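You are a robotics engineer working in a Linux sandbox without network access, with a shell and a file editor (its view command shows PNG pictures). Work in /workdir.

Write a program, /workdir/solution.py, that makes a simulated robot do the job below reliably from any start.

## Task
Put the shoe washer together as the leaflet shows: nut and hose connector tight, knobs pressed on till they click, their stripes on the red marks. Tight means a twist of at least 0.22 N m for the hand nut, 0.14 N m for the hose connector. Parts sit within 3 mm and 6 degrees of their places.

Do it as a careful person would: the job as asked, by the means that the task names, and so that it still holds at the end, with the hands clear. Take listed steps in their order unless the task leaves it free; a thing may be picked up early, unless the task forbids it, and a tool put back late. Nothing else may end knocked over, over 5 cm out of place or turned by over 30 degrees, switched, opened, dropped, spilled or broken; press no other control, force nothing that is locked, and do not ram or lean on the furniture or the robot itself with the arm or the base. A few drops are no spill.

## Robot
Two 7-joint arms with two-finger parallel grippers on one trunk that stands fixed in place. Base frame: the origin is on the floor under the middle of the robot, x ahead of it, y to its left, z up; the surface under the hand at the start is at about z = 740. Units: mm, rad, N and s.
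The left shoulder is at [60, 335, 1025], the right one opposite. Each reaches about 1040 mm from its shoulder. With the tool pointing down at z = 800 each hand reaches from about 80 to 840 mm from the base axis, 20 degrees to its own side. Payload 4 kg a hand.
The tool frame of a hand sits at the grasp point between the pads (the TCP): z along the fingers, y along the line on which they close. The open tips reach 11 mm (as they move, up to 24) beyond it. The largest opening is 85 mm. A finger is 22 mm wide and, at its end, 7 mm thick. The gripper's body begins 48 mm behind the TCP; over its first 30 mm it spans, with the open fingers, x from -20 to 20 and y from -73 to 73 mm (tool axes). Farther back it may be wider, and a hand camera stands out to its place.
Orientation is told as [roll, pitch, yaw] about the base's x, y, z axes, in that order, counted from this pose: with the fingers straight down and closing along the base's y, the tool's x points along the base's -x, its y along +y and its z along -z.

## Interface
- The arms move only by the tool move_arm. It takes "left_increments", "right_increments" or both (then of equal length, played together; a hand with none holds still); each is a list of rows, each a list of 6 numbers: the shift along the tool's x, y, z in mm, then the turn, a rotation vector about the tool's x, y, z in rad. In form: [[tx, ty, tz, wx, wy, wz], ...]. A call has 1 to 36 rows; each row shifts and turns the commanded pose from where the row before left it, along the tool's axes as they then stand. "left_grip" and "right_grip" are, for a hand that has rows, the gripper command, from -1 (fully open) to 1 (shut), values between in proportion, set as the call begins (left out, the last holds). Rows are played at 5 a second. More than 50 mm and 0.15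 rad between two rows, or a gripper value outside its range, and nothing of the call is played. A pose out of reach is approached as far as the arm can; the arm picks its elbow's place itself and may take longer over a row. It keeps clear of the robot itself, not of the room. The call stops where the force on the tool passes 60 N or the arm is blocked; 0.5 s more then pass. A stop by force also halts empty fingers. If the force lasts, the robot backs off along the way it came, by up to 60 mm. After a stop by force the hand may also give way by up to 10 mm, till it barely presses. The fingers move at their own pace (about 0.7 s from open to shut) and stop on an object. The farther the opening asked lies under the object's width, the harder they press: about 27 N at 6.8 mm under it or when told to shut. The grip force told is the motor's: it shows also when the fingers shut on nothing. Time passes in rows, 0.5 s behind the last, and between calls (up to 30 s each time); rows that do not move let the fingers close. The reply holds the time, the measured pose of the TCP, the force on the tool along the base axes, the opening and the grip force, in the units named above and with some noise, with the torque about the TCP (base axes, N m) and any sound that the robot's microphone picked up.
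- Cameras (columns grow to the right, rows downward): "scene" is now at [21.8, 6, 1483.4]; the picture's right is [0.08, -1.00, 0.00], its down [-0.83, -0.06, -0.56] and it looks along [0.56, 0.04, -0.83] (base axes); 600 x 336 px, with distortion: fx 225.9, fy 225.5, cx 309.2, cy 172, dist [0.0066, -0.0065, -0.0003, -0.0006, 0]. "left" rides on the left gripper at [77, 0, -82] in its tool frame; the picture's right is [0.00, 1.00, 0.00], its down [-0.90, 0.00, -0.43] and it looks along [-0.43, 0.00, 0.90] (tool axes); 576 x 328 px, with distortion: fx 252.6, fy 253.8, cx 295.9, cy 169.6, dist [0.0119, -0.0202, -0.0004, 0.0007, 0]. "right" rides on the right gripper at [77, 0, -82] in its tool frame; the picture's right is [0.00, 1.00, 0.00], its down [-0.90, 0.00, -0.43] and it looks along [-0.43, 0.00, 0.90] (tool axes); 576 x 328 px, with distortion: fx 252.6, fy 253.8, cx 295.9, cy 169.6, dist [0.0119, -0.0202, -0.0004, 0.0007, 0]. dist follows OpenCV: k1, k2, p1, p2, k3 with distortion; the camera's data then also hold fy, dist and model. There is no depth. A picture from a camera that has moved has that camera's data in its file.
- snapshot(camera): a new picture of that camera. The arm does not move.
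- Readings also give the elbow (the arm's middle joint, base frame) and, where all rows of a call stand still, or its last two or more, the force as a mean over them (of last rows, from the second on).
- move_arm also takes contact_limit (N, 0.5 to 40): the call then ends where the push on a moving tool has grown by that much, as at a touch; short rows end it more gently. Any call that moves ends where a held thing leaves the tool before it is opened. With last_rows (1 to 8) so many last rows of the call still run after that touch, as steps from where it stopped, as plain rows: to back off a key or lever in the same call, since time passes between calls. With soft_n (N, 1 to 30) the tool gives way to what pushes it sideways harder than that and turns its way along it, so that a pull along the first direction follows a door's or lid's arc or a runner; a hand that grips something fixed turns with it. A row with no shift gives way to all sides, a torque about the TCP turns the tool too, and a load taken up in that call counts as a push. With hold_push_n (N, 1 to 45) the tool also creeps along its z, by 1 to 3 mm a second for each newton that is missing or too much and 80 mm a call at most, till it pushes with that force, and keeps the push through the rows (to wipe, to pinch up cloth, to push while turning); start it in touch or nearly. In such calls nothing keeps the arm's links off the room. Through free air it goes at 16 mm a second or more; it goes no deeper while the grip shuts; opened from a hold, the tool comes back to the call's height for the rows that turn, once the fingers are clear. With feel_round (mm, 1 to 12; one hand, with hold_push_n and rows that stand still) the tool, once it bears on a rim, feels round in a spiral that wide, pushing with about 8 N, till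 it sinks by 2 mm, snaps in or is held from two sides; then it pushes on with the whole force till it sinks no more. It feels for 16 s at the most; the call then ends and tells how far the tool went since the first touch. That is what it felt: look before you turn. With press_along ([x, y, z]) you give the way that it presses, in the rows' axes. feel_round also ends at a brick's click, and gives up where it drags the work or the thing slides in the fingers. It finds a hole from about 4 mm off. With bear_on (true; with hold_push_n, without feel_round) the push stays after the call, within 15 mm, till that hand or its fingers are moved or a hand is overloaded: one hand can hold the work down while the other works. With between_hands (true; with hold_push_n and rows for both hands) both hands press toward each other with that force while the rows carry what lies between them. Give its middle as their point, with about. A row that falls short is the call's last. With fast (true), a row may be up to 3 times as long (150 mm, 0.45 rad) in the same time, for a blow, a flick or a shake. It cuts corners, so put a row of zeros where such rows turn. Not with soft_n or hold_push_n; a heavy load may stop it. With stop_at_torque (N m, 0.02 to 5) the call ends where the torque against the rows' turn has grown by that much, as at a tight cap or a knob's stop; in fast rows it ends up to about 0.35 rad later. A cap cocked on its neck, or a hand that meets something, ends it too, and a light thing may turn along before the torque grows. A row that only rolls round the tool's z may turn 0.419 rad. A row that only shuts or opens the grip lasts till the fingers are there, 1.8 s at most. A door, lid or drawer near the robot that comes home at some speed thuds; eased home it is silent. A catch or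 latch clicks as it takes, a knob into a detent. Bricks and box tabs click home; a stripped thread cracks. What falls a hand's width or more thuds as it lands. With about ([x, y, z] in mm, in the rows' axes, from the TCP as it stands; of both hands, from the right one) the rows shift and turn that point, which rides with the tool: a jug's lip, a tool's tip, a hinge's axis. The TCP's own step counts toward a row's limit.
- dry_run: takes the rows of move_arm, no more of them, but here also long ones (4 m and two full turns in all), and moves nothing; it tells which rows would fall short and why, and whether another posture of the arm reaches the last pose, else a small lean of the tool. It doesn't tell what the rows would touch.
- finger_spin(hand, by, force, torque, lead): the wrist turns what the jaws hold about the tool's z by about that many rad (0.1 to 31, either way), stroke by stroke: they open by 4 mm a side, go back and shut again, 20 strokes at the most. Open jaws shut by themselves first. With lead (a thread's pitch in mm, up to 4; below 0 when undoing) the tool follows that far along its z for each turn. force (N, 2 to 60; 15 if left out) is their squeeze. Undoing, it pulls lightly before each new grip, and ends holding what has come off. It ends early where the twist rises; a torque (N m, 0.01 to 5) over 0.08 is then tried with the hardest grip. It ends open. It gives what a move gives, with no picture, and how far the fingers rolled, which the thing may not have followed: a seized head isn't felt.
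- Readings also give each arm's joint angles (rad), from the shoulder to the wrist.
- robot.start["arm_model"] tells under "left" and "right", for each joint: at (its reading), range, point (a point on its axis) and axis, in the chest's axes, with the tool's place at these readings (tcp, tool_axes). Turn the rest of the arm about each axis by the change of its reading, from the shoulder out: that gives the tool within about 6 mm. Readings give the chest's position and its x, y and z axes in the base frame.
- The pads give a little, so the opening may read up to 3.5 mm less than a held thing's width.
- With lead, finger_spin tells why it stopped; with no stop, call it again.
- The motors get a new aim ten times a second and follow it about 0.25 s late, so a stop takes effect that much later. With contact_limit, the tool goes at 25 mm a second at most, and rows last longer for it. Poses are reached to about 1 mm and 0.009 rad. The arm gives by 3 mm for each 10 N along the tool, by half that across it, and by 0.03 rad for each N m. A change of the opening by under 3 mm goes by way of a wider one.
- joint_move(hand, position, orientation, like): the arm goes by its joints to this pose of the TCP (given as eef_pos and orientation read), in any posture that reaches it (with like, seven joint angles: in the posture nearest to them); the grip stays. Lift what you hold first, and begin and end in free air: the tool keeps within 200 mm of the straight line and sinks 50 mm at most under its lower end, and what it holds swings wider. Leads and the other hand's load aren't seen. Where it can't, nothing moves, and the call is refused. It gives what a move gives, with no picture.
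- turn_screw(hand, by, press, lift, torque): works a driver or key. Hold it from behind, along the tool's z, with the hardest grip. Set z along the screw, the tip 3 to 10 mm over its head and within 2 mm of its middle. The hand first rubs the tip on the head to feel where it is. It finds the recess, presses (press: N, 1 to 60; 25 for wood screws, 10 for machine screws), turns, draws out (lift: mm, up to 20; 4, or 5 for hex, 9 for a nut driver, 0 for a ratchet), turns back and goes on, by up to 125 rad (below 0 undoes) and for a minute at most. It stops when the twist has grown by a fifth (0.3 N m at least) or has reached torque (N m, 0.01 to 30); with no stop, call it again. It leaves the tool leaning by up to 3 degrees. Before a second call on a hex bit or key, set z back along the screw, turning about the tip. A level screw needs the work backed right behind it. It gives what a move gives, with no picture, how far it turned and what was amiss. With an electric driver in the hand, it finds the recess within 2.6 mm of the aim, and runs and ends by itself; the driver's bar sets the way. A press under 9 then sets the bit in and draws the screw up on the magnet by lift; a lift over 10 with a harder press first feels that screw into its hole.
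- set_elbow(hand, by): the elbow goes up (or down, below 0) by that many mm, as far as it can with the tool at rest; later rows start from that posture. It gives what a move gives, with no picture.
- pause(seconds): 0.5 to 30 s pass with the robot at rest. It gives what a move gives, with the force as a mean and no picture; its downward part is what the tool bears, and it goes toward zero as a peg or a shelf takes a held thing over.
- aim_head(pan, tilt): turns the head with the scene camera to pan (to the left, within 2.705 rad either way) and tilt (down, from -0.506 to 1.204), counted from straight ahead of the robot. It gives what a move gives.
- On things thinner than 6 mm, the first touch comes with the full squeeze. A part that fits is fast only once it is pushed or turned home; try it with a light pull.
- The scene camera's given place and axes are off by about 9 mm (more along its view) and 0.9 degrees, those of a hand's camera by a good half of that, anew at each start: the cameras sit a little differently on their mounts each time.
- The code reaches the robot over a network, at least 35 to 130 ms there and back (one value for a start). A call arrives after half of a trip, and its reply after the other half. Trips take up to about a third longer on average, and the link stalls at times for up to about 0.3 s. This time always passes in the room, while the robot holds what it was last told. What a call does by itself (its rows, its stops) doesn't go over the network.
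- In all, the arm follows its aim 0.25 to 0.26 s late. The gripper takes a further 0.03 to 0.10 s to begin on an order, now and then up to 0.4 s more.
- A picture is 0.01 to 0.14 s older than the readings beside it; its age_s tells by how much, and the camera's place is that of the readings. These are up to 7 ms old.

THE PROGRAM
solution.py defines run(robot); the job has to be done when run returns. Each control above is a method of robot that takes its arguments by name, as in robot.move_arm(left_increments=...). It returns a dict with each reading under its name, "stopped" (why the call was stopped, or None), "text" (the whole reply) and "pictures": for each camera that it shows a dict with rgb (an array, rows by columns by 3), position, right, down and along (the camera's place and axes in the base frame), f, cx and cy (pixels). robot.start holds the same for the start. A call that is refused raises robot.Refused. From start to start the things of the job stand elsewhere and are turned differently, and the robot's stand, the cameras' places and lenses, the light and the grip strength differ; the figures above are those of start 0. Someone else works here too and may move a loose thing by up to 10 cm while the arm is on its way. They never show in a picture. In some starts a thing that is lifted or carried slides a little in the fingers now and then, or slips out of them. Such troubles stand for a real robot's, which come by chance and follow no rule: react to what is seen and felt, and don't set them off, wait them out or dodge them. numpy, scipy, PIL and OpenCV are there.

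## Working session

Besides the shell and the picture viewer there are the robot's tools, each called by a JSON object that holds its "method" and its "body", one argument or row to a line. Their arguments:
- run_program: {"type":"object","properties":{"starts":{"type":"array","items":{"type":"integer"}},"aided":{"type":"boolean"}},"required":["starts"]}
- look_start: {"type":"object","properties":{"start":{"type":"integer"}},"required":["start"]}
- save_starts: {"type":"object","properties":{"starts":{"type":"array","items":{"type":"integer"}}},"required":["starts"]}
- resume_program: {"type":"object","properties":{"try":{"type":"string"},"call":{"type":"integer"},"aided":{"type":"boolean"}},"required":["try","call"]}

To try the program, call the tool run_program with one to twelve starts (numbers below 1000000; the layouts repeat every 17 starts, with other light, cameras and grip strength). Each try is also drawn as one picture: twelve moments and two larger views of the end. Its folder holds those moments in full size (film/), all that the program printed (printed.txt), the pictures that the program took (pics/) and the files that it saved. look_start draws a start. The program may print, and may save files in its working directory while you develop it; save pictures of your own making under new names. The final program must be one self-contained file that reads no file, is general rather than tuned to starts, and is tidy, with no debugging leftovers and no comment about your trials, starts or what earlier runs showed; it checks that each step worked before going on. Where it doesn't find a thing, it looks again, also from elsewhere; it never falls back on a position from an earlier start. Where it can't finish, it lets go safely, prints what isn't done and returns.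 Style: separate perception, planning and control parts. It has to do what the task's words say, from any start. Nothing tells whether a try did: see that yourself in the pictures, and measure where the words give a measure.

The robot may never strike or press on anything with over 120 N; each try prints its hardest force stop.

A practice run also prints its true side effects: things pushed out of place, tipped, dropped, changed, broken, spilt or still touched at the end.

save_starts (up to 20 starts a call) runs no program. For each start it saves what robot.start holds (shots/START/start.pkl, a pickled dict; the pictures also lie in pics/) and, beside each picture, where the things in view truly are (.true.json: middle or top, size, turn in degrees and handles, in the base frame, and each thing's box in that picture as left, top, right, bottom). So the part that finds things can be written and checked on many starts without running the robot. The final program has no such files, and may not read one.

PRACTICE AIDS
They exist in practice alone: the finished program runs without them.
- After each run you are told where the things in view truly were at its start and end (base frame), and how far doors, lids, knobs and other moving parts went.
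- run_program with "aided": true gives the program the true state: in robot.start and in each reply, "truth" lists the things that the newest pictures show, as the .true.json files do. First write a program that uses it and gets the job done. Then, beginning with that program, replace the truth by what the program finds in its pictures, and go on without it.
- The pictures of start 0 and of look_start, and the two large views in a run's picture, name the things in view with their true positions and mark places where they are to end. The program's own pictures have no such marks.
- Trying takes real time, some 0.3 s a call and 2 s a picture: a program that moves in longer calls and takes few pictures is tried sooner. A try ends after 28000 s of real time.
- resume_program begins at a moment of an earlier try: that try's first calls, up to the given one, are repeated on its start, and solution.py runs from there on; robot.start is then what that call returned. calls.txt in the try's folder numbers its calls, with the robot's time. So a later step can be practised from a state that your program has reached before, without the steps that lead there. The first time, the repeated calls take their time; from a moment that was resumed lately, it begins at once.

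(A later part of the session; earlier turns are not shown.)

```bash
cd /workdir; cat src/60_grasps.py; cat dev/debug.py dev/sb.sh dev/jl.py
```

```text
# ======================================================================================
# Planning: grasps and placings
# ======================================================================================

HOVER = 90.0            # the hand takes its last look from this far above a grasp
ABOVE_MOUTH = 14.0      # a part is brought this far above where it goes in
RELEASE = 9.0           # the fingers open by this much to let go
MOST_DROP = 65.0        # the farthest that a part may slide down the spindle by itself
PARKED_HAND = (block("finger", (-130, 130), (-130, 130), (-30, 500)),)


def hold(pads, spin, tilt, width, bite, cost=0.0):
    """A grip with a point between the pads, `bite` short of their tips: the tool's pose, the width and a cost."""
    return shift(*pads) @ downward(spin, tilt) @ shift(z=bite - finger_tip(width)), width, cost


def end_holds(kind):
    """Grips from above on a part's hub, body or tab, which leave it free to be put in."""
    count = 4 if len(kind.widths) > 1 else kind.symmetry if kind is NUT else SPINS
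    bite = 8.0 if kind.is_long else 6.0
    tilts = deg([14, 27, 37, 46, 55, *((66,) if kind.is_long else ())])
    for number, tilt in itertools.product(range(count), (0, *tilts, *-tilts)):
        spin, width = 2 * np.pi * number / count, kind.widths[number % len(kind.widths)]
        pads = np.array([*kind.grip_at, kind.tip_floor + bite * np.cos(tilt) + PAD_HALF * abs(np.sin(tilt))])
        # A tab that lies on the table can't be gripped as deep as its middle.
        for short in (0, 3, 6, 8.5) if kind.is_long and abs(tilt) > 0.75 else (0,):
            yield hold(pads + apply(turn(z=spin), (short * np.sign(tilt), 0, 0)), spin, tilt, width, bite, short / 12)


def side_holds(kind):
    """Grips across a long part, to lay it elsewhere: from its two edges, its back and its front."""
    back = kind.solids[1].outer.outline[:, 1].max()
    sides = ((2 * back, 3), (40, 12 - back), (2 * back, 3), (22, back - 6))     # width, and how deep the tips go
    for (number, (width, depth)), tilt, height in itertools.product(enumerate(sides), deg([72, 90, 108]), (55, 85, 115)):
        pads = apply(turn(z=number * np.pi / 2), (8 * np.sin(tilt) + PAD_HALF * abs(np.cos(tilt)) - depth, 0, height))
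        yield hold(pads, number * np.pi / 2, tilt, width, 8, abs(height - 85) / 100)
        yield hold(pads, number * np.pi / 2 + np.pi, -tilt, width, 8, abs(height - 85) / 100)


@lru_cache
def holds_on(kind):
    """All grips on a part, as tables of the tool's poses in its frame, of widths and of costs."""
    return [np.array(column) for column in zip(*end_holds(kind), *(side_holds(kind) if kind.is_long else ()))]


def lifted(tools, lifts):
    """Tool poses raised by each of the lifts, as steeply as what is between the fingers lets them."""
    closing = tools[..., :3, 1]
    poses = np.repeat(tools[..., None, :, :], len(lifts), axis=-3)
    poses[..., :3, 3] += unit(UP - closing * closing[..., 2:])[..., None, :] * np.array(lifts, float)[:, None]
    return poses


def slant(tools):
    """Angle between the fingers and straight down."""
    return np.arccos(np.clip(-tools[..., 2, 2], -1, 1))


def pick_costs(arm, bodies, tools, width):
    """The cost of gripping at each tool pose (inf where it can't be done), and the opening to come with."""
    costs, openings = np.full(len(tools), np.inf), np.zeros(len(tools))
    ways = lifted(tools, (0, 12, 25, 42, 64, HOVER))
    strain = arm.strain(ways).max(1)
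    able = np.flatnonzero((strain < 0.9) & (slant(tools) < deg(60)))
    able = able[Room(arm, [], width).heights(tools[able]) > 1] if len(able) else able
    for spare, penalty in ((22, 0.0), (11, 0.35)) if len(able) else ():
        room = Room(arm, bodies, width + spare).clearance(ways[able]).min(1)
        cost = np.where(room > 1.5, penalty + ramp(room, 20, 0) + 1.5 * ramp(room, 5, 1.5), np.inf)
        better = cost < costs[able]
        costs[able[better]], openings[able[better]] = cost[better], width + spare
    return costs + strain + 1.2 * slant(tools) + 2 * abs(tools[:, 2, 1]), openings


def place_costs(arm, bodies, seat, tools, width):
    """The cost of bringing a part home with each tool pose, and how far above it the hand must let go."""
    costs, drops = np.full(len(tools), np.inf), np.zeros(len(tools))
    top = max(seat.entry + ABOVE_MOUTH, 50)
    lifts = np.linspace(top, 0, int(top / (9 if seat.way == "slide" else 25)) + 2)
    ways = lifted(tools, lifts)
    if seat.way == "screw":     # the hand needs room for its strokes
        ways = np.concatenate([ways, turned(tools[:, None], -0.45), turned(tools[:, None], 0.45)], axis=1)
    strain = arm.strain(ways).max(1)
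    able = np.flatnonzero((strain < 0.9) & (slant(tools) < deg(60 if seat.way == "rest" else 52)))
    if len(able):
        room = np.minimum.accumulate(Room(arm, bodies, width + RELEASE).clearance(ways[able]), axis=1)
        if seat.way == "slide":
            last = np.maximum(np.sum(room > 4, axis=1) - 1, 0)
            room, drops[able] = room[np.arange(len(able)), last], lifts[last]
        else:
            room = room[:, -1]
        fits = (room > 1) & (drops[able] <= min(MOST_DROP, max(SPINDLE_TOP - 20 - seat.pose[2, 3], 0)))
        tightness = 2 * ramp(room, ROOMY, 1) if seat.way == "rest" else 0.5 * ramp(room, 12, 1)
        costs[able] = np.where(fits, tightness + drops[able] / 70, np.inf)
    return costs + strain + 1.2 * slant(tools), drops


def tabulate(costs_of, tools, widths):
    """Applies a cost function to a table of tool poses, once for each pose that differs and a width at a time."""
    widths, results = np.broadcast_to(widths, tools.shape[:-2]), np.zeros((2, *tools.shape[:-2]))
    for width in np.unique(widths):
        chosen = tools[widths == width]
        _, firsts, copies = np.unique(chosen.round(2).reshape(-1, 16) + 0.0, return_index=True, return_inverse=True, axis=0)
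        results[:, widths == width] = np.array(costs_of(chosen[firsts], width))[:, copies.ravel()]
    return results


def lies_long(part):
    return part.kind.is_long and lean(part.pose) > 0.2


@dataclass
class Plan:
    """How an arm is to pick a part up so that it can put it in a seat."""
    cost: float
    arm: Arm
    part: Part
    seat: Seat
    tool: np.ndarray
    width: float
    opening: float
    twist: float    # the closing fingers turn the part by this much

    @property
    def hover(self):
        return lifted(self.tool, [HOVER])[0]


@dataclass
class Placing:
    """How the part in a hand is to go into a seat."""
    cost: float
    seat: Seat
    goal: np.ndarray    # the part's pose in the washer's frame
    drop: float


class Planner:
    """Chooses among arms, grasps and seats for the scene as it is known now."""

    def __init__(self, scene, arms):
        self.scene, self.arms = scene, arms

    def obstacles(self, arm, *without):
        parked = [Body(PARKED_HAND, frame(other.rest[:3, 3])) for other in self.arms if other is not arm]
        return [*self.scene.bodies(*without), *parked]

    def plans(self, parts, seats, arms=None, near=None, twists=(0.0,)):
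        """All workable plans, the cheapest first; `near` is a tool pose to stay close to."""
        found = []
        for arm, part, twist in itertools.product(arms or self.arms, parts, twists):
            holds, widths, costs = holds_on(part.kind)
            bodies, tools = self.obstacles(arm, part), turned(part.pose, twist) @ holds
            picks, openings = tabulate(partial(pick_costs, arm, bodies), tools, widths * (1 + 0.7 * abs(twist)))
            costs = costs + picks + 0.8 * ramp(-arm.sign * part.middle[1], 0, 300)
            if near is not None:
                costs += 0.6 * norm(norm(tools[:, :3, :3] - near[:3, :3])) + norm((tools - near)[:, :3, 3]) / 60
            able = np.flatnonzero(np.isfinite(costs))
            for seat in seats if len(able) else ():
                homes = self.scene.washer @ seat.goals @ holds[able, None]
                places = tabulate(partial(place_costs, arm, bodies, seat), homes, widths[able, None])[0].min(1)
                found += [Plan(costs[at] + place, arm, part, seat, tools[at], widths[at], openings[at], twist)
                          for at, place in zip(able, places) if np.isfinite(place)]
        return sorted(found, key=lambda plan: plan.cost)

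    def direct_plans(self, seats):
        """Plans for the next part of a step, shared out so that awkward parts get the easy seats."""
        parts = self.scene.parts(seats[0].kind)
        plans = self.plans(parts, seats)
        costs = np.full((len(parts), len(seats)), 30.0)
        for plan in plans[::-1]:
            costs[parts.index(plan.part), seats.index(plan.seat)] = plan.cost
        pairs = {(parts[row], seats[column]) for row, column in zip(*linear_sum_assignment(costs))}
        return sorted(plans, key=lambda plan: (plan.part, plan.seat) not in pairs)

    def twisting_plans(self, seats):
        """Plans in which a part with flat sides is turned by the fingers that close on it."""
        parts = [part for part in self.scene.parts(seats[0].kind) if len(part.kind.widths) > 1 and self.scene.stands_free(part)]
        return self.plans(parts, seats, twists=(-0.35, 0.35))

    def relay_plans(self, seats):
        """Plans to put a part elsewhere on the table, for when no grasp takes it from where it is to a seat."""
        parts = self.scene.parts(seats[0].kind)
        standing = self._relays(parts, False, lambda part: self.plans([part], seats))
        if standing and standing[0].cost < 4:
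            return standing
        return [*self._relays([part for part in parts if lies_long(part)], True, self._ways_to_stand), *standing]

    def _ways_to_stand(self, part):
        return self.plans([part], self._rests(part.kind, np.eye(4), [np.r_[part.middle[:2], TABLE_HEIGHT]]))

    def _relays(self, parts, lying, plans_from):
        """Plans to stand or lay one of the parts where there are plans to go on with, the cheapest in all first."""
        found = sorted((plan for part, arm in itertools.product(parts, self.arms)
                        for plan in self.plans([part], self.resting_places(arm, part, lying), [arm])), key=lambda plan: plan.cost)
        onward = {}
        for plan in found:
            if plan.seat not in onward and len(onward) < 40 and np.isfinite(list(onward.values())).sum() < 12:
                with self.scene.without(plan.part):
                    plans = plans_from(Part(plan.part.kind, self.scene.washer @ plan.seat.pose))
                onward[plan.seat] = plans[0].cost if plans else np.inf
        return sorted((plan for plan in found if onward.get(plan.seat, np.inf) < np.inf), key=lambda plan: plan.cost + onward[plan.seat])

    def placings(self, arm, load, width, seats, near):
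        """The ways to put a held part in one of the seats, the cheapest first."""
        found = []
        for seat in seats:
            tools = self.scene.washer @ seat.goals @ inverse(load.pose)
            costs, drops = place_costs(arm, self.obstacles(arm), seat, tools, width)
            costs += 0.1 * abs(arm.roll(tools) - arm.roll(near))
            found += [Placing(cost, seat, goal, drop) for cost, goal, drop in zip(costs, seat.goals, drops) if np.isfinite(cost)]
        return sorted(found, key=lambda placing: placing.cost)

    def resting_places(self, arm, part, lying=False):
        """Free places on the table, as seats, where an arm may stand or lay a part; the handiest first."""
        attitude = np.eye(4)
        if lying:
            along = part.pose[:3, 2]
            attitude = swing(along, unit(along * (1, 1, 0) + 1e-3 * part.pose[:3, 1])) @ frame(rotation=part.pose[:3, :3]) @ shift(z=-part.kind.height / 2)
            attitude = raised(attitude, -Part(part.kind, attitude).bounds[0][2])
        spots = apply(self.scene.table.pose, list(itertools.product(range(-255, 200, 30), range(-495, 496, 30), [0])))
        column = spots[:, None] + np.array([15, 60, 120, 180])[:, None] * UP
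        room = np.min([body.distance(column) for body in self.scene.bodies(part)], axis=(0, 2)) - part.kind.patch
        handy = arm.shoulder[:2] + (470, -30 * arm.sign)
        costs = norm(spots[:, :2] - handy) / 250 + 2 * ramp(room, 130 if lying else 90, 25) + np.where(room < 25, np.inf, 0)
        chosen = []
        for spot in spots[np.argsort(costs)[:np.isfinite(costs).sum()]]:
            if len(chosen) < 6 and all(norm(spot - other) > 75 for other in chosen):
                chosen.append(spot)
        with self.scene.without(part):
            return self._rests(part.kind, attitude, chosen)

    def _rests(self, kind, attitude, spots):
        """Seats at spots on the table for a part in an attitude, in each of the headings that leave room round it."""
        seats, bodies = [], self.scene.bodies()
        for spot, angle in itertools.product(spots, np.arange(8) * np.pi / 4):
            pose = frame(spot) @ turn(z=angle) @ attitude
            balls = apply(pose, kind.spheres[:, :3])
            if all(body.distance(balls).min() > 25 for body in bodies):
                pose = inverse(self.scene.washer) @ pose
                seats.append(Seat(kind, pose, "rest", pose[2, 3] + 40))
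        return seats
import pickle as _pickle, time as _time
CLOCK=[0.0,0,0]; VIEWLOG=[]; SKIPPED=[]; _T0=_time.time()
def _f(v):
    if isinstance(v,(float,np.floating)): return f'{v:.2f}'
    if isinstance(v,np.ndarray) or isinstance(v,(list,tuple)): return '['+' '.join(_f(x) for x in v)+']'
    return str(v)
def note(tag,pose=None,**kw):
    p='' if pose is None else f'@{np.round(pose[:3,3],1).tolist()} yaw {np.degrees(heading(pose)):.1f} lean {np.degrees(lean(pose)):.0f}'
    print(f't{CLOCK[0]:.0f} r{_time.time()-_T0:.0f} c{CLOCK[1]} p{CLOCK[2]}',tag,p,' '.join(f'{k}={_f(v)}' for k,v in kw.items()),flush=True)
def keep(job,hand,tag):
    s=job.scene; CLOCK[2]+=1
    VIEWLOG.append(dict(tag=tag,side=hand.side,pose=hand.pose,opening=hand.opening,camera=(hand.camera.mount,hand.camera.cast,hand.camera.level),washer=s.washer,
        table=s.table and s.table.pose,furniture=[b.pose for b in s.furniture],loose=[(p.kind.name,p.pose) for p in s.loose],fitted=[(p.kind.name,p.pose) for p in s.fitted()],
        load=hand.load and (hand.load.kind.name,hand.load.pose),call=CLOCK[1]))
    _pickle.dump(VIEWLOG,open('log.pkl','wb'))
#!/bin/bash
# setbacks overview: sb.sh RUN [START]
for d in /workdir/runs/$(printf %03d $1)_start${2:-*}; do echo "== $d $(tail -1 $d/printed.txt | cut -c1-150)"; awk '/^t[0-9]/{t=$1" "$4} /Trying|Stopping|SKIP|Error|Withdraw/{print "  ",t,substr($0,1,140)}' $d/printed.txt; done
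from ds import *
def rdir(run,start=None): return glob.glob(f'/workdir/runs/{int(run):03d}_start{"*" if start is None else start}')[0]
class Log:
    def __init__(s,run,start=None):
        s.d=rdir(run,start); s.log=pickle.load(open(s.d+'/log.pkl','rb'))
        s.fs=[f for f in sorted(glob.glob(s.d+'/pics/*.json'),key=lambda f:int(f.split('/')[-1].split('_')[0])) if '/000_' not in f and 'true' not in f]
        s.fs=s.fs[len(s.fs)-len(s.log):] if len(s.fs)>len(s.log) else s.fs
    def view(s,p,cam=None):
        """p counts from 1, as in the notes"""
        e=s.log[p-1]; f=s.fs[p-1]; pic=json.load(open(f)); pic['rgb']=cv2.imread(f[:-4]+'png')[:,:,::-1].copy()
        v=View(pic,cam or Camera(*e['camera']),e['pose'],[Body(finger_solids(round(e['opening'])),e['pose'])]); v.name=f"{p}{e['side'][0]} {e['tag']}"; v.side=e['side']; v.tool=e['pose']; return v
    def views(s,ps,at=None):
        """with the cameras as they were at picture `at`"""
        cams={}
        for e in s.log[:at or max(ps)]: cams[e['side']]=Camera(*e['camera'])
        return [s.view(p,cams[s.log[p-1]['side']]) for p in ps]
    def scene(s,p):
        e=s.log[p-1]; sc=Scene(e['washer'])
        if e['table'] is not None:
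            sc.table=Body(TABLE,e['table']); sc.furniture=[Body(k,q) for k,q in zip((WALL,SHEET,STAND,RACK,RACK),e['furniture'])]
        sc.loose=[Part(KINDS[k],q) for k,q in e['loose']]
        for k,q in e['fitted']:
            loc=inverse(e['washer'])@q
            seat=min((t for t in sc.vacant() if t.kind is KINDS[k]),key=lambda t:norm((t.pose-loc)[:3,3])); sc.filled[seat]=loc
        return sc
    def load(s,p):
        e=s.log[p-1]; return e['load'] and Part(KINDS[e['load'][0]],e['pose']@e['load'][1])
    def show(s,ps,s_=1,cols=3,gain=1.3,draw=True,box='all'):
        ims=[]
        for p in ps:
            sc=s.scene(p); b=[Body(WASHER,sc.washer),*sc.loose,*sc.fitted(),*([s.load(p)] if s.load(p) else [])] if draw else []
            ims.append(overlay(s.view(p),b,box,s_,gain))
        grid(ims,cols)
```

```bash
cd /workdir; cat src/30_vision.py
```

```text
# ======================================================================================
# Perception: pictures, colours and model fitting
# ======================================================================================

CAMERA_ON_TOOL = frame((77, 0, -82), turn(y=-deg(25.5))[:3, :3] @ np.array([[0, -1, 0], [1, 0, 0], [0, 0, 1]]))
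TABLE_TINT = np.array([-0.15, -0.24])
# Hue range (degrees) and the saturations from which a colour begins to count and counts in full,
# in the plane of log(red / green) and log(blue / green).
HUES = {"blue": (92, 176, 0.13, 0.23), "green": (192, 252, 0.42, 0.6), "red": (-24, 2, 0.5, 0.8),
        "pink": (-14, 32, 0.15, 0.3), "orange": (-68, -38, 0.45, 0.7), "yellow": (-92, -74, 0.4, 0.65),
        "brass": (-92, -66, 0.4, 0.65), "wood": (-70, -44, 0.15, 0.3), "pale": (125, 175, 0.06, 0.14),
        "deep blue": (105, 139, 0.24, 0.4)}
# Colours without a hue: the brightness, counted from the table's, at which they begin to count and count in full.
SHADES = {"black": (0.2, -0.3), "bristle": (-1.1, -0.7), "grey": (-0.3, 0.2), "white": (0.0, 0.4), "print": (0.0, 0.4)}
TELLING = (*HUES, *SHADES, "table")


@dataclass
class Camera:
    """What has been learnt about a camera: how it really sits, its colour cast and its exposure."""
    mount: np.ndarray = field(default_factory=lambda: np.eye(4))
    cast: np.ndarray = field(default_factory=lambda: np.zeros(2))
    level: float = 4.5      # log brightness of the table

    def balance(self, views):
        """Takes cast and exposure from the table, whose green is the commonest tint of its sort."""
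        steep = [view.rays(view.grid)[:, 2].reshape(view.grid.shape[:2]) < -0.75 for view in views]
        tints = np.vstack([view.tint[1::3, 1::3][chosen] for view, chosen in zip(views, steep)])
        lights = np.concatenate([view.light[1::3, 1::3][chosen] for view, chosen in zip(views, steep)])
        tint = TABLE_TINT
        for width in (0.1, 0.08, 0.06, 0.05, 0.05):
            weights = np.exp(-(norm(tints - tint) / width) ** 2) * (lights > 3.5) + 1e-12
            tint = weights @ tints / weights.sum()
        self.cast, self.level = tint - TABLE_TINT, weights @ lights / weights.sum()
        for view in views:
            view.rated.clear()


class View:
    """One picture, with the means to go between its pixels and the room."""

    def __init__(self, picture, camera, tool, screens=()):
        self.rgb, self.camera, self.screens = np.asarray(picture["rgb"], np.float32), camera, list(screens)
        axes = np.array([picture[name] for name in ("right", "down", "along")], float).T
        # The camera's place is taken from the tool's reading, since the moves are made by that.
        self.told = frame((tool @ CAMERA_ON_TOOL)[:3, 3], Rotation.from_matrix(axes).as_matrix())
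        self.focus = np.array([picture["f"], picture.get("fy", picture["f"])])
        self.centre = np.array([picture["cx"], picture["cy"]])
        self.lens = np.array(picture.get("dist", np.zeros(5)), float)
        self.size = np.array(self.rgb.shape[1::-1])
        self.grid = np.stack(np.meshgrid(*(np.arange(1, size, 3) for size in self.size)), -1)
        self.rated = {}

    @property
    def pose(self):
        return self.told @ self.camera.mount

    @property
    def eye(self):
        return self.pose[:3, 3]

    def pixels(self, local):
        """Pixels of points given in the camera's frame; points behind it land far outside."""
        depth = np.maximum(local[..., 2], 1e-3)
        x, y = np.clip(local[..., 0] / depth, -9, 9), np.clip(local[..., 1] / depth, -9, 9)
        k1, k2, p1, p2, k3, fx, fy, cx, cy = np.r_[self.lens, self.focus, self.centre].tolist()
        square = np.minimum(x * x + y * y, 2.5)
        radial = 1 + square * (k1 + square * (k2 + square * k3)) + 2 * (p1 * y + p2 * x)
        return np.stack([(x * radial + p2 * square) * fx + cx, (y * radial + p1 * square) * fy + cy], -1)

    def project(self, points):
        return self.pixels(apply(inverse(self.pose), points))

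    def rays(self, pixels):
        matrix = np.array([[self.focus[0], 0, self.centre[0]], [0, self.focus[1], self.centre[1]], [0, 0, 1]])
        flat = cv2.undistortPoints(np.array(pixels, float).reshape(-1, 1, 2), matrix, self.lens)[:, 0]
        return unit(np.c_[flat, np.ones(len(flat))]) @ self.pose[:3, :3].T

    def holds(self, pixels, border=1.0):
        return np.all((pixels >= border) & (pixels <= self.size - 1 - border), axis=-1)

    def sees(self, points, others=()):
        """Which points lie in the picture with nothing known in front of them."""
        offsets = points - self.eye
        free = first_hit([*self.screens, *others], self.eye, unit(offsets)) > norm(offsets) - 2
        return free & self.holds(self.project(points))

    @cached_property
    def logs(self):
        return np.log(cv2.GaussianBlur(self.rgb, (0, 0), 0.6) + 6)

    @cached_property
    def tint(self):
        return self.logs[..., ::2] - self.logs[..., 1:2]

    @cached_property
    def light(self):
        return self.logs.mean(2)

    def evidence(self, colour):
        """How much each pixel looks like a colour, from 0 to 1; None for a colour that doesn't tell."""
        if colour not in self.rated:
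            found = self._rate(colour)
            self.rated[colour] = None if found is None else found.astype(np.float32)
        return self.rated[colour]

    def _rate(self, colour):
        tint, light = self.tint - self.camera.cast, self.light - self.camera.level
        if colour in HUES:
            low, high, faint, full = HUES[colour]
            off = abs(wrap(np.degrees(np.arctan2(tint[..., 1], tint[..., 0])) - (low + high) / 2, 360))
            return ramp(off - (high - low) / 2, 7, 0) * ramp(norm(tint), faint, full)
        if colour in SHADES:
            return ramp(norm(tint - (0, -0.02)), 0.19, 0.11) * ramp(light, *SHADES[colour])
        return ramp(norm(tint - TABLE_TINT), 0.14, 0.08) if colour == "table" else None


def sample(image, pixels):
    """Bicubic values of an image at a table of pixels."""
    table = np.ascontiguousarray(pixels, np.float32)
    return cv2.remap(image, table[..., 0], table[..., 1], cv2.INTER_CUBIC, borderMode=cv2.BORDER_REPLICATE)


class Edges:
    """The edges of a body that a view should show, and where the picture really has them."""

    def __init__(self, view, body, others=(), spacing=3.0):
        self.view = view
        eye = apply(inverse(body.pose), view.eye)
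        found = [solid.edge_points(eye, spacing * norm(solid.middle - eye) / view.focus[0]) for solid in body.solids]
        local, along = (np.vstack(part) for part in zip(*found))
        points, along = apply(body.pose, local), along @ body.pose[:3, :3].T
        pixels = view.project(points)
        tangent = view.project(points + along) - pixels
        distance = norm(points - view.eye)
        keep = view.holds(pixels, 3) & (norm(tangent) * distance > 0.1 * view.focus[0])
        self.local, self.pixels, self.tangent = local[keep], pixels[keep], unit(tangent[keep])
        self.normal = self.tangent[:, ::-1] * (1, -1)
        self.count = 0
        if keep.any():
            self._keep_real(body, [*view.screens, *others], distance[keep])

    def _keep_real(self, body, others, distance):
        """Keeps the edges in sight at which the colour or the slope of the surface changes."""
        flanks = np.vstack([self.pixels + offset * self.normal for offset in (-0.4, 0.4)])
        rays = self.view.rays(flanks)
        depth, index, normals = (part.reshape(2, len(distance), *part.shape[1:])
                                 for part in body.cast(self.view.eye, rays))
        wider = self.view.rays(np.vstack([self.pixels + offset * self.normal for offset in (-2, 2)]))
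        screened = first_hit(others, self.view.eye, wider).reshape(2, -1).min(0) < distance + 2
        colours = np.array([solid.colour for solid in body.solids] + [""])[index]
        differs = (colours[0] != colours[1]) | (dot(normals[0], normals[1]) < 0.75)
        keep = differs & ~screened & (depth.min(0) > distance - 3) & (depth.min(0) < distance + 12)
        self.local, self.pixels = self.local[keep], self.pixels[keep]
        self.tangent, self.normal = self.tangent[keep], self.normal[keep]
        self.colours, self.rise = colours[:, keep], (normals[1, keep, 2] - normals[0, keep, 2])
        self.count = int(keep.sum())

    def _slopes(self, image, steps, chosen=slice(None)):
        """Change of an image across each edge, at the given distances from it."""
        across = self.pixels[chosen, None] + self.normal[chosen, None] * steps[:, None]
        half, side = self.normal[chosen, None] * 0.7, self.tangent[chosen, None] * 0.8
        return sum(sample(image, across + half + offset) - sample(image, across - half + offset)
                   for offset in (-side, side)) / 2

    def _expected_change(self, steps):
        """How well the picture changes as the colours on both sides, or light from above, demand."""
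        response = np.zeros((self.count, len(steps)))
        telling = np.zeros(self.count, bool)
        differs = self.colours[0] != self.colours[1]
        for colour in np.unique(self.colours):
            sign = (self.colours[1] == colour) * 1.0 - (self.colours[0] == colour)
            chosen = differs & (sign != 0)
            if chosen.any() and self.view.evidence(colour) is not None:
                image = self.view.evidence(colour)
                image = (image + self.view.evidence("deep blue")) / 2 if colour == "blue" else image
                response[chosen] += sign[chosen, None] * self._slopes(image, steps, chosen)
                telling |= chosen
        shaded = ~telling & (abs(self.rise) > 0.6) & np.all(self.colours != "", axis=0)
        if shaded.any():
            response[shaded] = 1.5 * np.sign(self.rise[shaded, None]) * self._slopes(self.view.light, steps, shaded)
        return response

    def measure(self, reach):
        """Finds each edge within `reach` pixels: by colour if that is far, else by contrast."""
        steps = np.arange(-reach, reach + 0.01, 0.25 if reach <= 2 else 0.5)
        if reach <= 2:
            response = norm(self._slopes(self.view.rgb, steps)) / 60
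        else:
            response = self._expected_change(steps)
        before, middle, after = response[:, :-2], response[:, 1:-1], response[:, 2:]
        peaks = np.where((middle > before) & (middle >= after), np.minimum(middle, 0.8), 0)
        best = np.argmax(peaks * np.exp(-(steps[1:-1] / reach) ** 2), axis=1)
        rows = np.arange(self.count)
        before, middle, after = before[rows, best], middle[rows, best], after[rows, best]
        between = np.clip((after - before) / np.maximum(2 * (2 * middle - before - after), 1e-6), -0.5, 0.5)
        self.found = self.pixels + self.normal * (steps[best + 1] + between * (steps[1] - steps[0]))[:, None]
        self.weight = ramp(peaks[rows, best], 0.06, 0.4)

    def misses(self, camera_from_body):
        return dot(self.view.pixels(apply(camera_from_body, self.local)) - self.found, self.normal)


def solve(misses, weights, spreads, drift, scale):
    """Robust least squares over small steps, each of which has a prior spread about `-drift`."""
    spreads, step = np.asarray(spreads, float), np.zeros(len(spreads))
    current = misses(step)
    jacobian = np.array([(misses(probe) - current) * 100 for probe in np.diag(spreads) / 100]).T
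    for _ in range(5):
        weight = weights / (1 + ((current + jacobian @ step) / scale) ** 2) / max(scale, 0.7) ** 2
        normal = jacobian.T @ (weight[:, None] * jacobian) + np.eye(len(spreads))
        step = -np.linalg.solve(normal, jacobian.T @ (weight * current) + drift / spreads)
    return step * spreads, np.sqrt(np.diag(np.linalg.inv(normal))) * spreads


@dataclass
class Fit:
    pose: np.ndarray
    share: float        # of the expected edges, the share that lies where the pose puts it
    doubt: np.ndarray   # standard deviation of the pose's six numbers


def fit_edges(views, body, spreads, reaches=(6, 3, 2, 1.5), others=(), pivot=None, cameras=(), spacing=3.0):
    """Moves a body till its edges lie on those in the views.

    `spreads` tell how far it may shift and turn in the axes of `pivot` (by default the room's axes
    at the body).  The mounts of `cameras` are corrected along with it.
    """
    if pivot is None:
        pivot = frame(body.pose[:3, 3])
    spreads = np.r_[spreads, np.tile([6, 6, 6, 0.015, 0.015, 0.015], len(cameras))]
    pose, drift, doubt, share = body.pose, np.zeros(len(spreads)), spreads, 0.0

    def moved(step):
        return pivot @ nudge(step) @ inverse(pivot) @ pose

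    def misses(step):
        mounts = {id(camera): nudge(step[6 * number:]) for number, camera in enumerate(cameras, 1)}
        at = moved(step)
        return np.concatenate([group.misses(inverse(group.view.pose @ mounts.get(id(group.view.camera), np.eye(4))) @ at)
                               for group in groups])

    for reach in reaches:
        groups = [Edges(view, Body(body.solids, pose), others, spacing) for view in views]
        groups = [group for group in groups if group.count]
        if not groups:
            return Fit(pose, 0.0, spreads[:6])
        for group in groups:
            group.measure(reach)
        weights = np.concatenate([group.weight for group in groups])
        step, doubt = solve(misses, weights, spreads, drift, max(0.4, reach / 4))
        share = float(np.mean((abs(misses(step)) < max(0.9, reach / 3)) & (weights > 0.15)))
        pose, drift = moved(step), drift + step
        for number, camera in enumerate(cameras, 1):
            camera.mount = camera.mount @ nudge(step[6 * number:])
    return Fit(pose, share, doubt[:6])
```

```bash
cd /workdir; cat src/40_finding.py
```

```text
# ======================================================================================
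# Perception: finding things
# ======================================================================================

CHANCE = np.random.default_rng(0)
# Colours that a surface of another colour may be taken for.
BLUISH = ("casing", "pale", "steel")
LOOKS_LIKE = {**{colour: (*SHADES,) for colour in (*SHADES, "mesh", "wall")}, **{colour: (*SHADES, "blue") for colour in BLUISH},
              "wood": ("orange", "brass", "pink", "grey", "bristle"), "orange": ("brass", "wood", "pink"),
              "yellow": ("brass",), "red": ("pink",), "blue": ("black", "bristle"), "print": TELLING, "finger": TELLING}


class Sight:
    """A view together with the known things in it, which hide some of it and account for some."""

    def __init__(self, view, bodies=()):
        self.view, self.rays = view, view.rays(view.grid)
        self.depth = np.full(view.grid.shape[:2], 1e5, np.float32)
        self.known, self._gains = {}, {}
        for body in (*view.screens, *bodies):
            self.add(body)

    def add(self, body):
        depth, index, _ = (part.reshape(*self.depth.shape, -1) for part in body.cast(self.view.eye, self.rays))
        index = np.where(depth < self.depth[..., None], index, -1)[..., 0]
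        self.depth, self._gains = np.minimum(self.depth, depth[..., 0], dtype=np.float32), {}
        colours = np.array([solid.colour for solid in body.solids] + [""])[index]
        for colour in set(colours[index >= 0]):
            covered = ndimage.binary_dilation(index >= 0 if isinstance(body, Part) else colours == colour)
            if colour in BLUISH:
                covered &= self.view.evidence("deep blue")[1::3, 1::3] < 0.5
            for alike in (colour, *LOOKS_LIKE.get(colour, ())):
                self.known[alike] = self.accounted(alike) | covered

    def at(self, table, pixels):
        """Entries of a table over the view's grid at pixels."""
        cells = np.clip(pixels // 3, 0, np.array(table.shape[::-1]) - 1).astype(int)
        return table[cells[..., 1], cells[..., 0]]

    def accounted(self, colour):
        """The cells of the grid in which known things would account for a colour."""
        return self.known.get(colour, np.zeros(self.depth.shape, bool))

    def gain(self, colour):
        """Down to -1 where the picture lacks a colour; up to 1 where it has it and nothing known accounts for that."""
        if colour not in self._gains:
            gain = 2 * self.view.evidence(colour) - 1
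            accounted = cv2.resize(self.accounted(colour).astype(np.uint8), gain.shape[::-1], interpolation=cv2.INTER_NEAREST)
            self._gains[colour] = np.where(accounted, np.minimum(gain, 0), gain)
        return self._gains[colour]

    def votes(self, colour, points):
        """The gain at each point of a table of points; 0 where it can't be seen."""
        local = apply(inverse(self.view.pose), points).astype(np.float32)
        pixels = self.view.pixels(local)
        gains = cv2.remap(self.gain(colour), pixels[..., 0], pixels[..., 1], cv2.INTER_LINEAR)
        return gains * (self.at(self.depth, pixels) > norm(local) - 8)

    def patches(self, kind):
        """Rays to the patches of about a part's size and colour that nothing known accounts for."""
        shape = self.depth.shape[::-1]
        gain = cv2.resize(np.maximum(self.gain(kind.colour), 0), shape, interpolation=cv2.INTER_AREA)
        width = 0.6 * kind.patch * self.view.focus[0] / 3 / (self.view.eye[2] - TABLE_HEIGHT)
        contrast = cv2.GaussianBlur(gain, (0, 0), width) - cv2.GaussianBlur(gain, (0, 0), 2.5 * width)
        peaks = (contrast == ndimage.maximum_filter(contrast, int(3 * width) | 3)) & (contrast > 0.1)
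        return self.rays[peaks.ravel()], self.depth[peaks]

    def compare(self, part, new):
        """A part's outline against the patch of its colour: overlap, share in sight and area gained.

        For a `new` part, what known things account for doesn't count.
        """
        view, colour = self.view, part.kind.colour
        distance = norm(part.middle - view.eye)
        corners, margin = view.project(part.corners()), 7 * view.focus[0] / distance
        low, high = corners.min(0) - margin, corners.max(0) + margin
        if np.any(high < 0) or np.any(low > view.size) or np.any(high - low > 1500):
            return 0.0, 0.0, 0.0
        stride = max(1.0, np.sqrt(np.prod(high - low) / 4000))
        pixels = np.stack(np.meshgrid(*(np.arange(*ends, stride) for ends in zip(low, high))), -1)
        depth, index, normals = (table.reshape(*pixels.shape[:2], -1) for table in part.cast(view.eye, view.rays(pixels)))
        depth, index = depth[..., 0], index[..., 0]
        own = np.array([solid.colour == colour for solid in part.solids] + [False])[index] * 1.0
        if colour == "white":
            own *= ramp(normals[..., 2], -0.1, 0.6)     # white sides are as dim as the table
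        halo = (ndimage.distance_transform_edt(index < 0) * stride < margin) & (index < 0)
        free = view.holds(pixels) & (self.at(self.depth, pixels) > np.minimum(depth, distance) - 8)
        shown = free & ~(self.at(self.accounted(colour), pixels) & (halo | new))
        found = sample(view.evidence(colour), pixels).clip(0, 1)
        joint = np.sum(own * shown) + np.sum(halo * found * np.where(shown, 1, 0.3 * free))
        gain = np.sum(own * free * sample(self.gain(colour), pixels))
        for number, solid in enumerate(part.solids):
            if solid.colour != colour and solid.colour in TELLING:
                gain += np.sum(sample(self.gain(solid.colour), pixels)[free & (index == number)])
        return np.sum(own * shown * found) / max(joint, 1), np.sum(own * shown) / max(own.sum(), 1), gain * stride ** 2


@dataclass
class Match:
    overlap: float      # of a part's outline and the patch of its colour, from 0 to 1
    views: float        # how many full views of it the sights add up to
    gain: float         # rises with each pixel that the pose accounts for, to compare poses by


def match(part, sights, place=None, new=True):
    overlaps, shares, gains = np.array([sight.compare(part, new) for sight in sights] + [(0, 0, 0)]).T
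    scales = [norm(sight.view.eye - (part.middle if place is None else place)) / sight.view.focus[0] for sight in sights]
    return Match(overlaps @ shares ** 2 / max(shares @ shares, 1e-6), shares.sum(), gains[:-1] @ np.square(scales))


@lru_cache
class Skin:
    """Points all over a shape, by which many poses of it are weighed against pictures at once."""

    def __init__(self, solids, count=330):
        body, corners = Body(solids, np.eye(4)), corners_of(solids)
        self.middle, size = (corners.min(0) + corners.max(0)) / 2, np.ptp(corners, axis=0)
        steps = np.arange(120) + 0.5
        height = 1 - steps / 60
        self.outlooks = np.c_[np.sqrt(1 - height ** 2)[:, None] * np.c_[np.cos(2.4 * steps), np.sin(2.4 * steps)], height]
        eyes = self.middle + self.outlooks * max(600, 1.5 * norm(size))
        found = []
        for eye in eyes[::3]:
            rays = unit(self.middle + size * CHANCE.uniform(-0.5, 0.5, (250, 3)) - eye)
            depth, index, normals = body.cast(eye, rays)
            found.append(np.c_[eye + rays * np.where(index < 0, 0, depth)[:, None], normals, index][index >= 0])
        found = CHANCE.permutation(np.vstack(found))
        found = found[np.isin([solids[int(index)].colour for index in found[:, 6]], TELLING)]
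        for spacing in norm(size) * 0.02 * 1.1 ** np.arange(30):
            cells = np.c_[found[:, :3] // spacing, np.round(found[:, 3:6] * 0.71)]
            chosen = found[np.unique(cells, axis=0, return_index=True)[1]]
            if len(chosen) <= count:
                break
        self.points, self.normals = chosen[:, :3], chosen[:, 3:6]
        self.colours = np.array([solids[int(index)].colour for index in chosen[:, 6]])
        self.shown = np.array([body.cast(eye, unit(self.points - eye))[0] > norm(self.points - eye) - 1 for eye in eyes])
        self.worth = np.where(self.colours == self.colours[np.argmin(chosen[:, 6])], 4, 2) / len(chosen)

    def scores(self, poses, sights, place):
        """Each pose's silhouette, summed over the sights' gains; `place` is where the poses are about."""
        points = self.points @ poses[:, :3, :3].transpose(0, 2, 1) + poses[:, None, :3, 3]
        total = np.zeros(len(poses))
        for sight in sights:
            eyes = np.einsum("nji,nj->ni", poses[:, :3, :3], sight.view.eye - poses[:, :3, 3])
            offsets = eyes - self.middle
            facing = np.maximum(eyes @ self.normals.T - dot(self.points, self.normals), 0)
            shown = self.shown[np.argmax(offsets @ self.outlooks.T, axis=1)] * facing * self.worth
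            for colour in set(self.colours):
                own = self.colours == colour
                total += (dot(sight.votes(colour, points[:, own]), shown[:, own])
                          * norm(place - sight.view.eye) ** 2 / norm(offsets) ** 3)
        return total


def jostled(poses, spreads, middle):
    """Poses shifted and turned at random, in their own axes and about a point of theirs."""
    steps = CHANCE.normal(size=(len(poses), 6)) * spreads
    moves = np.tile(np.eye(4), (len(poses), 1, 1))
    moves[:, :3, :3] = Rotation.from_rotvec(steps[:, 3:]).as_matrix()
    moves[:, :3, 3] = steps[:, :3] + middle - moves[:, :3, :3] @ middle
    return poses @ moves


def climb(rate, poses, spreads, middle, chains=16, rounds=9):
    """Improves the best rated poses by trial, dropping the laggards; gives three, the best first."""
    ratings = rate(poses)
    for number in range(rounds):
        best = np.argsort(-ratings)[:max(3, int(chains * 0.72 ** number))]
        poses, ratings, brood = poses[best], ratings[best], max(5, 60 // len(best))
        young = jostled(poses.repeat(brood, 0), np.multiply(spreads, 0.75 ** number), middle)
        poses = np.concatenate([poses[:, None], young.reshape(len(best), brood, 4, 4)], 1)
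        ratings = np.c_[ratings, rate(young).reshape(len(best), brood)]
        poses, ratings = poses[np.arange(len(best)), ratings.argmax(1)], ratings.max(1)
    return poses[np.argsort(-ratings)], np.sort(ratings)[::-1]


def scattered(pose, xs, ys, headings):
    return np.array([pose @ shift(x, y) @ turn(z=angle) for x, y, angle in itertools.product(xs, ys, headings)])


def locate(solids, sights, poses, spread, attitude=np.eye(4)):
    """The level pose, at or near one of `poses`, at which a large thing suits the sights best."""
    skin, place = Skin(solids), poses[:, :3, 3].mean(0)
    spreads = (spread, spread, 0, 0, 0, spread / norm(skin.points - skin.middle).max())
    poses, ratings = climb(lambda tried: skin.scores(tried @ attitude, sights, place), poses, spreads, np.zeros(3), 10, 10)
    return poses[0], ratings[0]


def over_table(table, points, beyond=150):
    """Which points are over the table, or a little beyond its ends, where another may adjoin it."""
    return np.all(abs(apply(inverse(table.pose), points)[..., :2]) < np.add(TABLE[0].half, (0, beyond)), axis=-1)


def seeds(kind, sights, table):
    """Points over the table at which the sights agree on a patch of a part's colour, the likeliest first."""
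    rises = np.r_[min(kind.height, 30) / 2, np.arange(20, 200, 6)]
    lines = []
    for sight in sights:
        rays, depths = sight.patches(kind)
        rays, depths = rays[rays[:, 2] < -0.3], depths[rays[:, 2] < -0.3]
        depths = np.minimum(depths, (TABLE_HEIGHT - sight.view.eye[2]) / rays[:, 2])
        lines += list(sight.view.eye + rays[:, None] * (depths[:, None] + rises / rays[:, 2:])[..., None])
    if not lines:
        return []
    lines = np.array(lines)
    around = [np.zeros(3)] + [apply(turn(z=angle), (0.7 * kind.patch, 0, 0)) for angle in np.arange(6) * np.pi / 3]
    votes = sum(sight.votes(kind.colour, lines + offset) + 0.5 * abs(sight.votes(kind.colour, lines + offset))
                for sight in sights for offset in around) / len(around)
    votes = np.where(over_table(table, lines), votes - rises / 400, -1)
    points, votes = lines[np.arange(len(lines)), votes.argmax(1)], votes.max(1)
    return [points[number] for number in np.argsort(-votes) if votes[number] > 0.15]


def rough_poses(kind, seed, sights, ground):
    """Likely poses of a part at a seed: upright on the ground, and lying or leaning."""
    skin, corners = Skin(kind.solids), corners_of(kind.solids)
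    eye = min((sight.view.eye for sight in sights), key=lambda place: norm(place - seed))

    def heights(poses):
        return (poses[:, 2, :3] @ corners.T).min(1) + poses[:, 2, 3] - ground

    def guesses(leans):
        angles = np.c_[CHANCE.uniform(0, 2 * np.pi, len(leans)), leans, CHANCE.uniform(0, 2 * np.pi, len(leans))]
        poses = np.tile(np.eye(4), (len(leans), 1, 1))
        poses[:, :3, :3] = Rotation.from_euler("ZYZ", angles).as_matrix()
        poses[:, 2, 3] -= heights(poses)
        offsets = poses[:, :3, 2] * CHANCE.uniform(0, kind.height, (len(leans), 1))
        along = (poses[:, 2, 3] + offsets[:, 2] - seed[2]) / (eye[2] - seed[2]) * CHANCE.integers(0, 2, len(leans))
        poses[:, :2, 3] = (seed + along[:, None] * (eye - seed) - offsets + CHANCE.normal(0, 4, offsets.shape))[:, :2]
        return poses

    def rate(poses):
        above = heights(poses)
        return skin.scores(poses, sights, seed) * (1 - 0.004 * above.clip(0, 25) + 0.03 * above.clip(-25, 0))

    if not kind.is_long:
        return [climb(rate, guesses(np.zeros(60)), (4, 4, 0, 0, 0, 0.4), skin.middle, 4, 7)[0][0],
                climb(rate, guesses(np.full(100, np.pi / 2)), (4, 4, 4, 0.2, 0.2, 0.4), skin.middle, 8, 7)[0][0]]
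    found = []
    for leans, spreads in ((np.zeros(100), (3, 3, 5, 0, 0, 0.4)),
                           (CHANCE.choice([0.3, 0.6, 0.9, 1.2, 1.4] + [np.pi / 2] * 4, 500), (4, 4, 12, 0.1, 0.1, 0.4))):
        found.append((*(best[0] for best in climb(rate, guesses(leans), spreads, skin.middle, 12, 7)), spreads))
    poses = []
    for pose, rating, spreads in found:
        if rating >= max(other[1] - 0.15 * abs(other[1]) for other in found):
            # The outline tells little of the roll round the long axis, or of which end is which.
            for end, side in itertools.product((0, np.pi) if lean(pose) > 0.9 else (0,), (0, np.pi)):
                variants = [pose @ shift(*skin.middle) @ turn(y=end) @ turn(z=side + roll) @ shift(*-skin.middle)
                            for roll in np.arange(-2, 3) * np.pi / 5]
                poses.append(climb(rate, np.array(variants), np.multiply(spreads, (0.7,) * 5 + (0.4,)), skin.middle, 5)[0][0])
    return poses


def aligned(part, views, others):
    """An upright part turned so that its hole, ribs, corners or stripe lie on the views' crispest edges."""
    def crispness(pose):
        groups = [group for group in (Edges(view, Part(part.kind, pose), others, 1.5) for view in views) if group.count]
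        for group in groups:
            group.measure(1.0)
        return sum(group.weight.sum() - 0.3 * group.count for group in groups)

    angles = np.arange(0, 2 * np.pi / part.kind.symmetry - 0.01, 0.087 if part.kind is DISC else 0.175)
    return Part(part.kind, max((part.pose @ turn(z=angle) for angle in angles), key=crispness))


def refine(part, views, others=(), reaches=(5, 3, 2, 1.5)):
    """Fits a part's edges; one that stands upright stays so, and on the table if it is there."""
    if lean(part.pose) > 0.01:
        return fit_edges(views, part, (5, 5, 5, 0.12, 0.12, 0.12), reaches, others, frame(part.middle))
    rise = 0.001 if abs(part.pose[2, 3] - TABLE_HEIGHT) < 0.01 else 4
    return fit_edges(views, part, (4, 4, rise, 1e-5, 1e-5, 0.2), reaches, others)


def measure(part, views, others):
    """Like `refine`, but it sets a part on the table that nearly is, and finds a heading that the outline doesn't tell."""
    fit = refine(part, views, others)
    if lean(fit.pose) > 0.01:
        return fit
    above = fit.pose[2, 3] - TABLE_HEIGHT
    part = Part(part.kind, raised(fit.pose, -above) if above < 4 else fit.pose)
    if part.kind.symmetry and not part.kind.is_long:
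        part = aligned(part, views, others)
    return refine(part, views, others, (2, 1.5, 1.5))


def estimate(kind, seed, sights, bodies, guesses=()):
    """The fit that best accounts for the sights at a seed; upright unless it is clearly not."""
    ground = seed[2] + 5 - first_hit(bodies, seed + 5 * UP, -UP[None])[0]

    def rating(fit):
        gain = match(Part(kind, fit.pose), sights, seed).gain
        return gain + abs(gain) * (0.5 * fit.share + (0.15 if kind.is_long else 0.3) * (lean(fit.pose) < 0.01))

    poses = [*guesses, *rough_poses(kind, seed, sights, ground if ground > TABLE_HEIGHT + 45 else TABLE_HEIGHT)]
    return max((measure(Part(kind, pose), [sight.view for sight in sights[:4]], bodies) for pose in poses), key=rating)


def collides(part, bodies):
    """Whether a part would be deep inside one of the bodies."""
    core = apply(part.pose, Skin(part.solids).points)
    return any(np.mean(body.distance(core) < -2) > 0.3 for body in bodies)


def find(kind, sights, table, bodies, wanted, blanks):
    """Up to `wanted` parts of a kind; each is added to the sights and to `bodies` as it is found.

    At `blanks` a close look has shown none, so only a sure find counts there.
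    """
    found, doubtful, tried = [], [], []

    def accept(part):
        found.append(part)
        bodies.append(part)
        for sight in sights:
            sight.add(part)

    for seed in seeds(kind, sights, table):
        if len(found) == wanted or len(tried) > 3 * wanted + 6:
            break
        if any(norm(seed - other) < 20 for other in tried) or any(part.distance(seed) < 12 for part in found):
            continue
        near = [sight for sight in sights if sight.view.sees(seed[None], bodies)[0]]
        near = sorted(near, key=lambda sight: norm(sight.view.eye - seed))[:7]
        if not any(sight.votes(kind.colour, seed[None, None])[0, 0] for sight in near):
            continue
        tried.append(seed)
        fit = estimate(kind, seed, near, bodies)
        part = Part(kind, fit.pose)
        if collides(part, bodies) or not over_table(table, part.middle):
            continue
        agreement = match(part, near)
        part.m, part.share = agreement, fit.share  #DEBUG
        if agreement.overlap > 0.6 and fit.share > 0.6 and agreement.views > min(1.2, 0.6 * len(sights)):
            accept(part)
        elif all(norm(part.middle - blank) > 30 for blank in blanks):
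            likeness = agreement.overlap * fit.share
            if likeness > (0.25 if over_table(table, part.middle, 0) else 0.4) and agreement.views > 0.3:
                doubtful.append((likeness * min(agreement.views, 1.5), part))
    for _, part in sorted(doubtful, key=lambda pair: -pair[0]):
        agreement = match(part, sights)
        if len(found) < wanted and agreement.overlap > 0.4 and agreement.views > 0.3:
            accept(part)
    return found


def fit_held(view, part, tool, bodies):
    """Fits a part between the fingers.  It may have slid or tipped, but only a clearly better fit counts for that."""
    closing = tool[:3, 1]
    up = unit(UP - closing * closing[2])
    pivot = frame(tool[:3, 3], np.c_[np.cross(closing, up), closing, up])

    def slid(pose, across):
        return fit_edges([view], Part(part.kind, pose), (across, 0.3, 3, 0.01, 0.06, 0.05), (6, 3, 2, 1.5), pivot=pivot)

    def clearly_better(fit, other):
        return other if other.share > max(fit.share + 0.08, 0.6) else fit

    fit = fit_edges([view], part, (0.05, 0.3, 0.5, 0.005, 0.01, 0.03), (2, 1.5), pivot=pivot)
    for across in (0.05, 3):
        fit = clearly_better(fit, slid(part.pose, across))
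    if fit.share > 0.75:
        return fit
    steps = itertools.product(np.arange(-9, 10, 3), np.arange(-12, 4, 3), np.arange(-0.45, 0.46, 0.05))
    poses = np.array([pivot @ shift(x, 0, z) @ turn(y=tip) @ inverse(pivot) @ part.pose for x, z, tip in steps])
    ratings = Skin(part.solids).scores(poses, [Sight(view, bodies)], part.middle)
    return clearly_better(fit, max((slid(pose, 3) for pose in poses[np.argsort(-ratings)[:12:2]]), key=lambda tried: tried.share))


LEVEL = (1, 1, 0.002, 1e-5, 1e-5, 0.006)    # spreads, for each mm, of a thing that stands on the table


def facing(views, washer):
    """The washer's pose or the one turned half round: whichever has the console's white top where the views show it."""
    top = np.array(list(itertools.product(range(165, 220, 10), range(-120, 121, 10), [CONSOLE_TOP])))

    def whiteness(pose):
        points = apply(pose, top)
        white = np.concatenate([sample(view.evidence("white"), view.project(points)[None])[0][view.sees(points)] for view in views])
        return np.sum(white - 0.6) / (len(white) + len(top))

    return max((washer, washer @ turn(z=np.pi)), key=whiteness)


def locate_washer(views):
    """The washer's rough pose, from views of the whole of it."""
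    poses = scattered(shift(z=TABLE_HEIGHT), range(300, 750, 45), range(-270, 271, 45), np.arange(12) * np.pi / 6)
    return facing(views, locate(WASHER_HULL, [Sight(view) for view in views], poses, 18)[0])


def locate_rails(views, near):
    """The washer's rough pose near a known place, from views into its tub."""
    poses = scattered(near, range(-75, 76, 25), range(-75, 76, 25), np.arange(18) * np.pi / 18)
    rails = tuple(solid for solid in WASHER_HULL if solid.colour == "green")
    return facing(views, locate(rails, [Sight(view) for view in views], poses, 12)[0])


def calibrate(views, washer):
    """Learns how a camera sits from its views of the washer, and fits the washer's pose."""
    camera, tries = views[0].camera, []
    for depth in (0, -10, 10, -20, 20):
        camera.mount = shift(z=depth)
        fit = fit_edges(views, Body(WASHER, washer), np.multiply(LEVEL, 8), (12, 8, 5, 3, 2, 1.5), cameras=[camera], spacing=5)
        tries.append((fit, camera.mount))
        if fit.share > 0.9:
            break
    fit, camera.mount = max(tries, key=lambda done: done[0].share)
    return fit_edges(views, Body(WASHER, fit.pose), np.multiply(LEVEL, 3), (2, 1.5), cameras=[camera])


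def find_furniture(sights, washer):
    """The table, and the wall, the leaflet and the racks, which are added to the sights."""
    level = frame(washer[:3, 3])
    table = Body(TABLE, locate(TABLE, sights, scattered(level, range(-100, 251, 50), range(-250, 251, 50), (0,)), 25)[0])
    table.pose = fit_edges([sight.view for sight in sights], table, np.multiply(LEVEL, 10), (12, 6, 3),
                           [Body(WASHER_HULL, washer)], spacing=12).pose
    furniture = []

    def add(*bodies):
        for body in bodies:
            furniture.append(body)
            for sight in sights:
                sight.add(body)

    add(Body(WALL, table.pose))
    poses = scattered(table.pose, range(-50, 200, 40), range(-400, 401, 50), (-0.3, 0, 0.3))
    stand = locate(SHEET, sights, poses, 20, SHEET_ON_STAND)[0]
    sheet = fit_edges([sight.view for sight in sights], Body(SHEET, stand @ SHEET_ON_STAND), np.multiply(LEVEL, 10),
                      (12, 8, 4, 3), [Body(WASHER_HULL, washer)], frame(stand[:3, 3]), spacing=8).pose
    add(Body(SHEET, sheet), Body(STAND, sheet @ inverse(SHEET_ON_STAND)))
    for side in (1, -1):
        poses = scattered(table.pose, range(-200, 201, 50), side * np.arange(0, 570, 25), (-0.3, 0, 0.3))
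        rack = Body(RACK, locate(RACK, sights, poses, 12)[0])
        add(Body(RACK, fit_edges([sight.view for sight in sights], rack, np.multiply(LEVEL, 10), (10, 6, 3),
                                 [Body(WASHER_HULL, washer)], spacing=5).pose))
    return table, furniture
```

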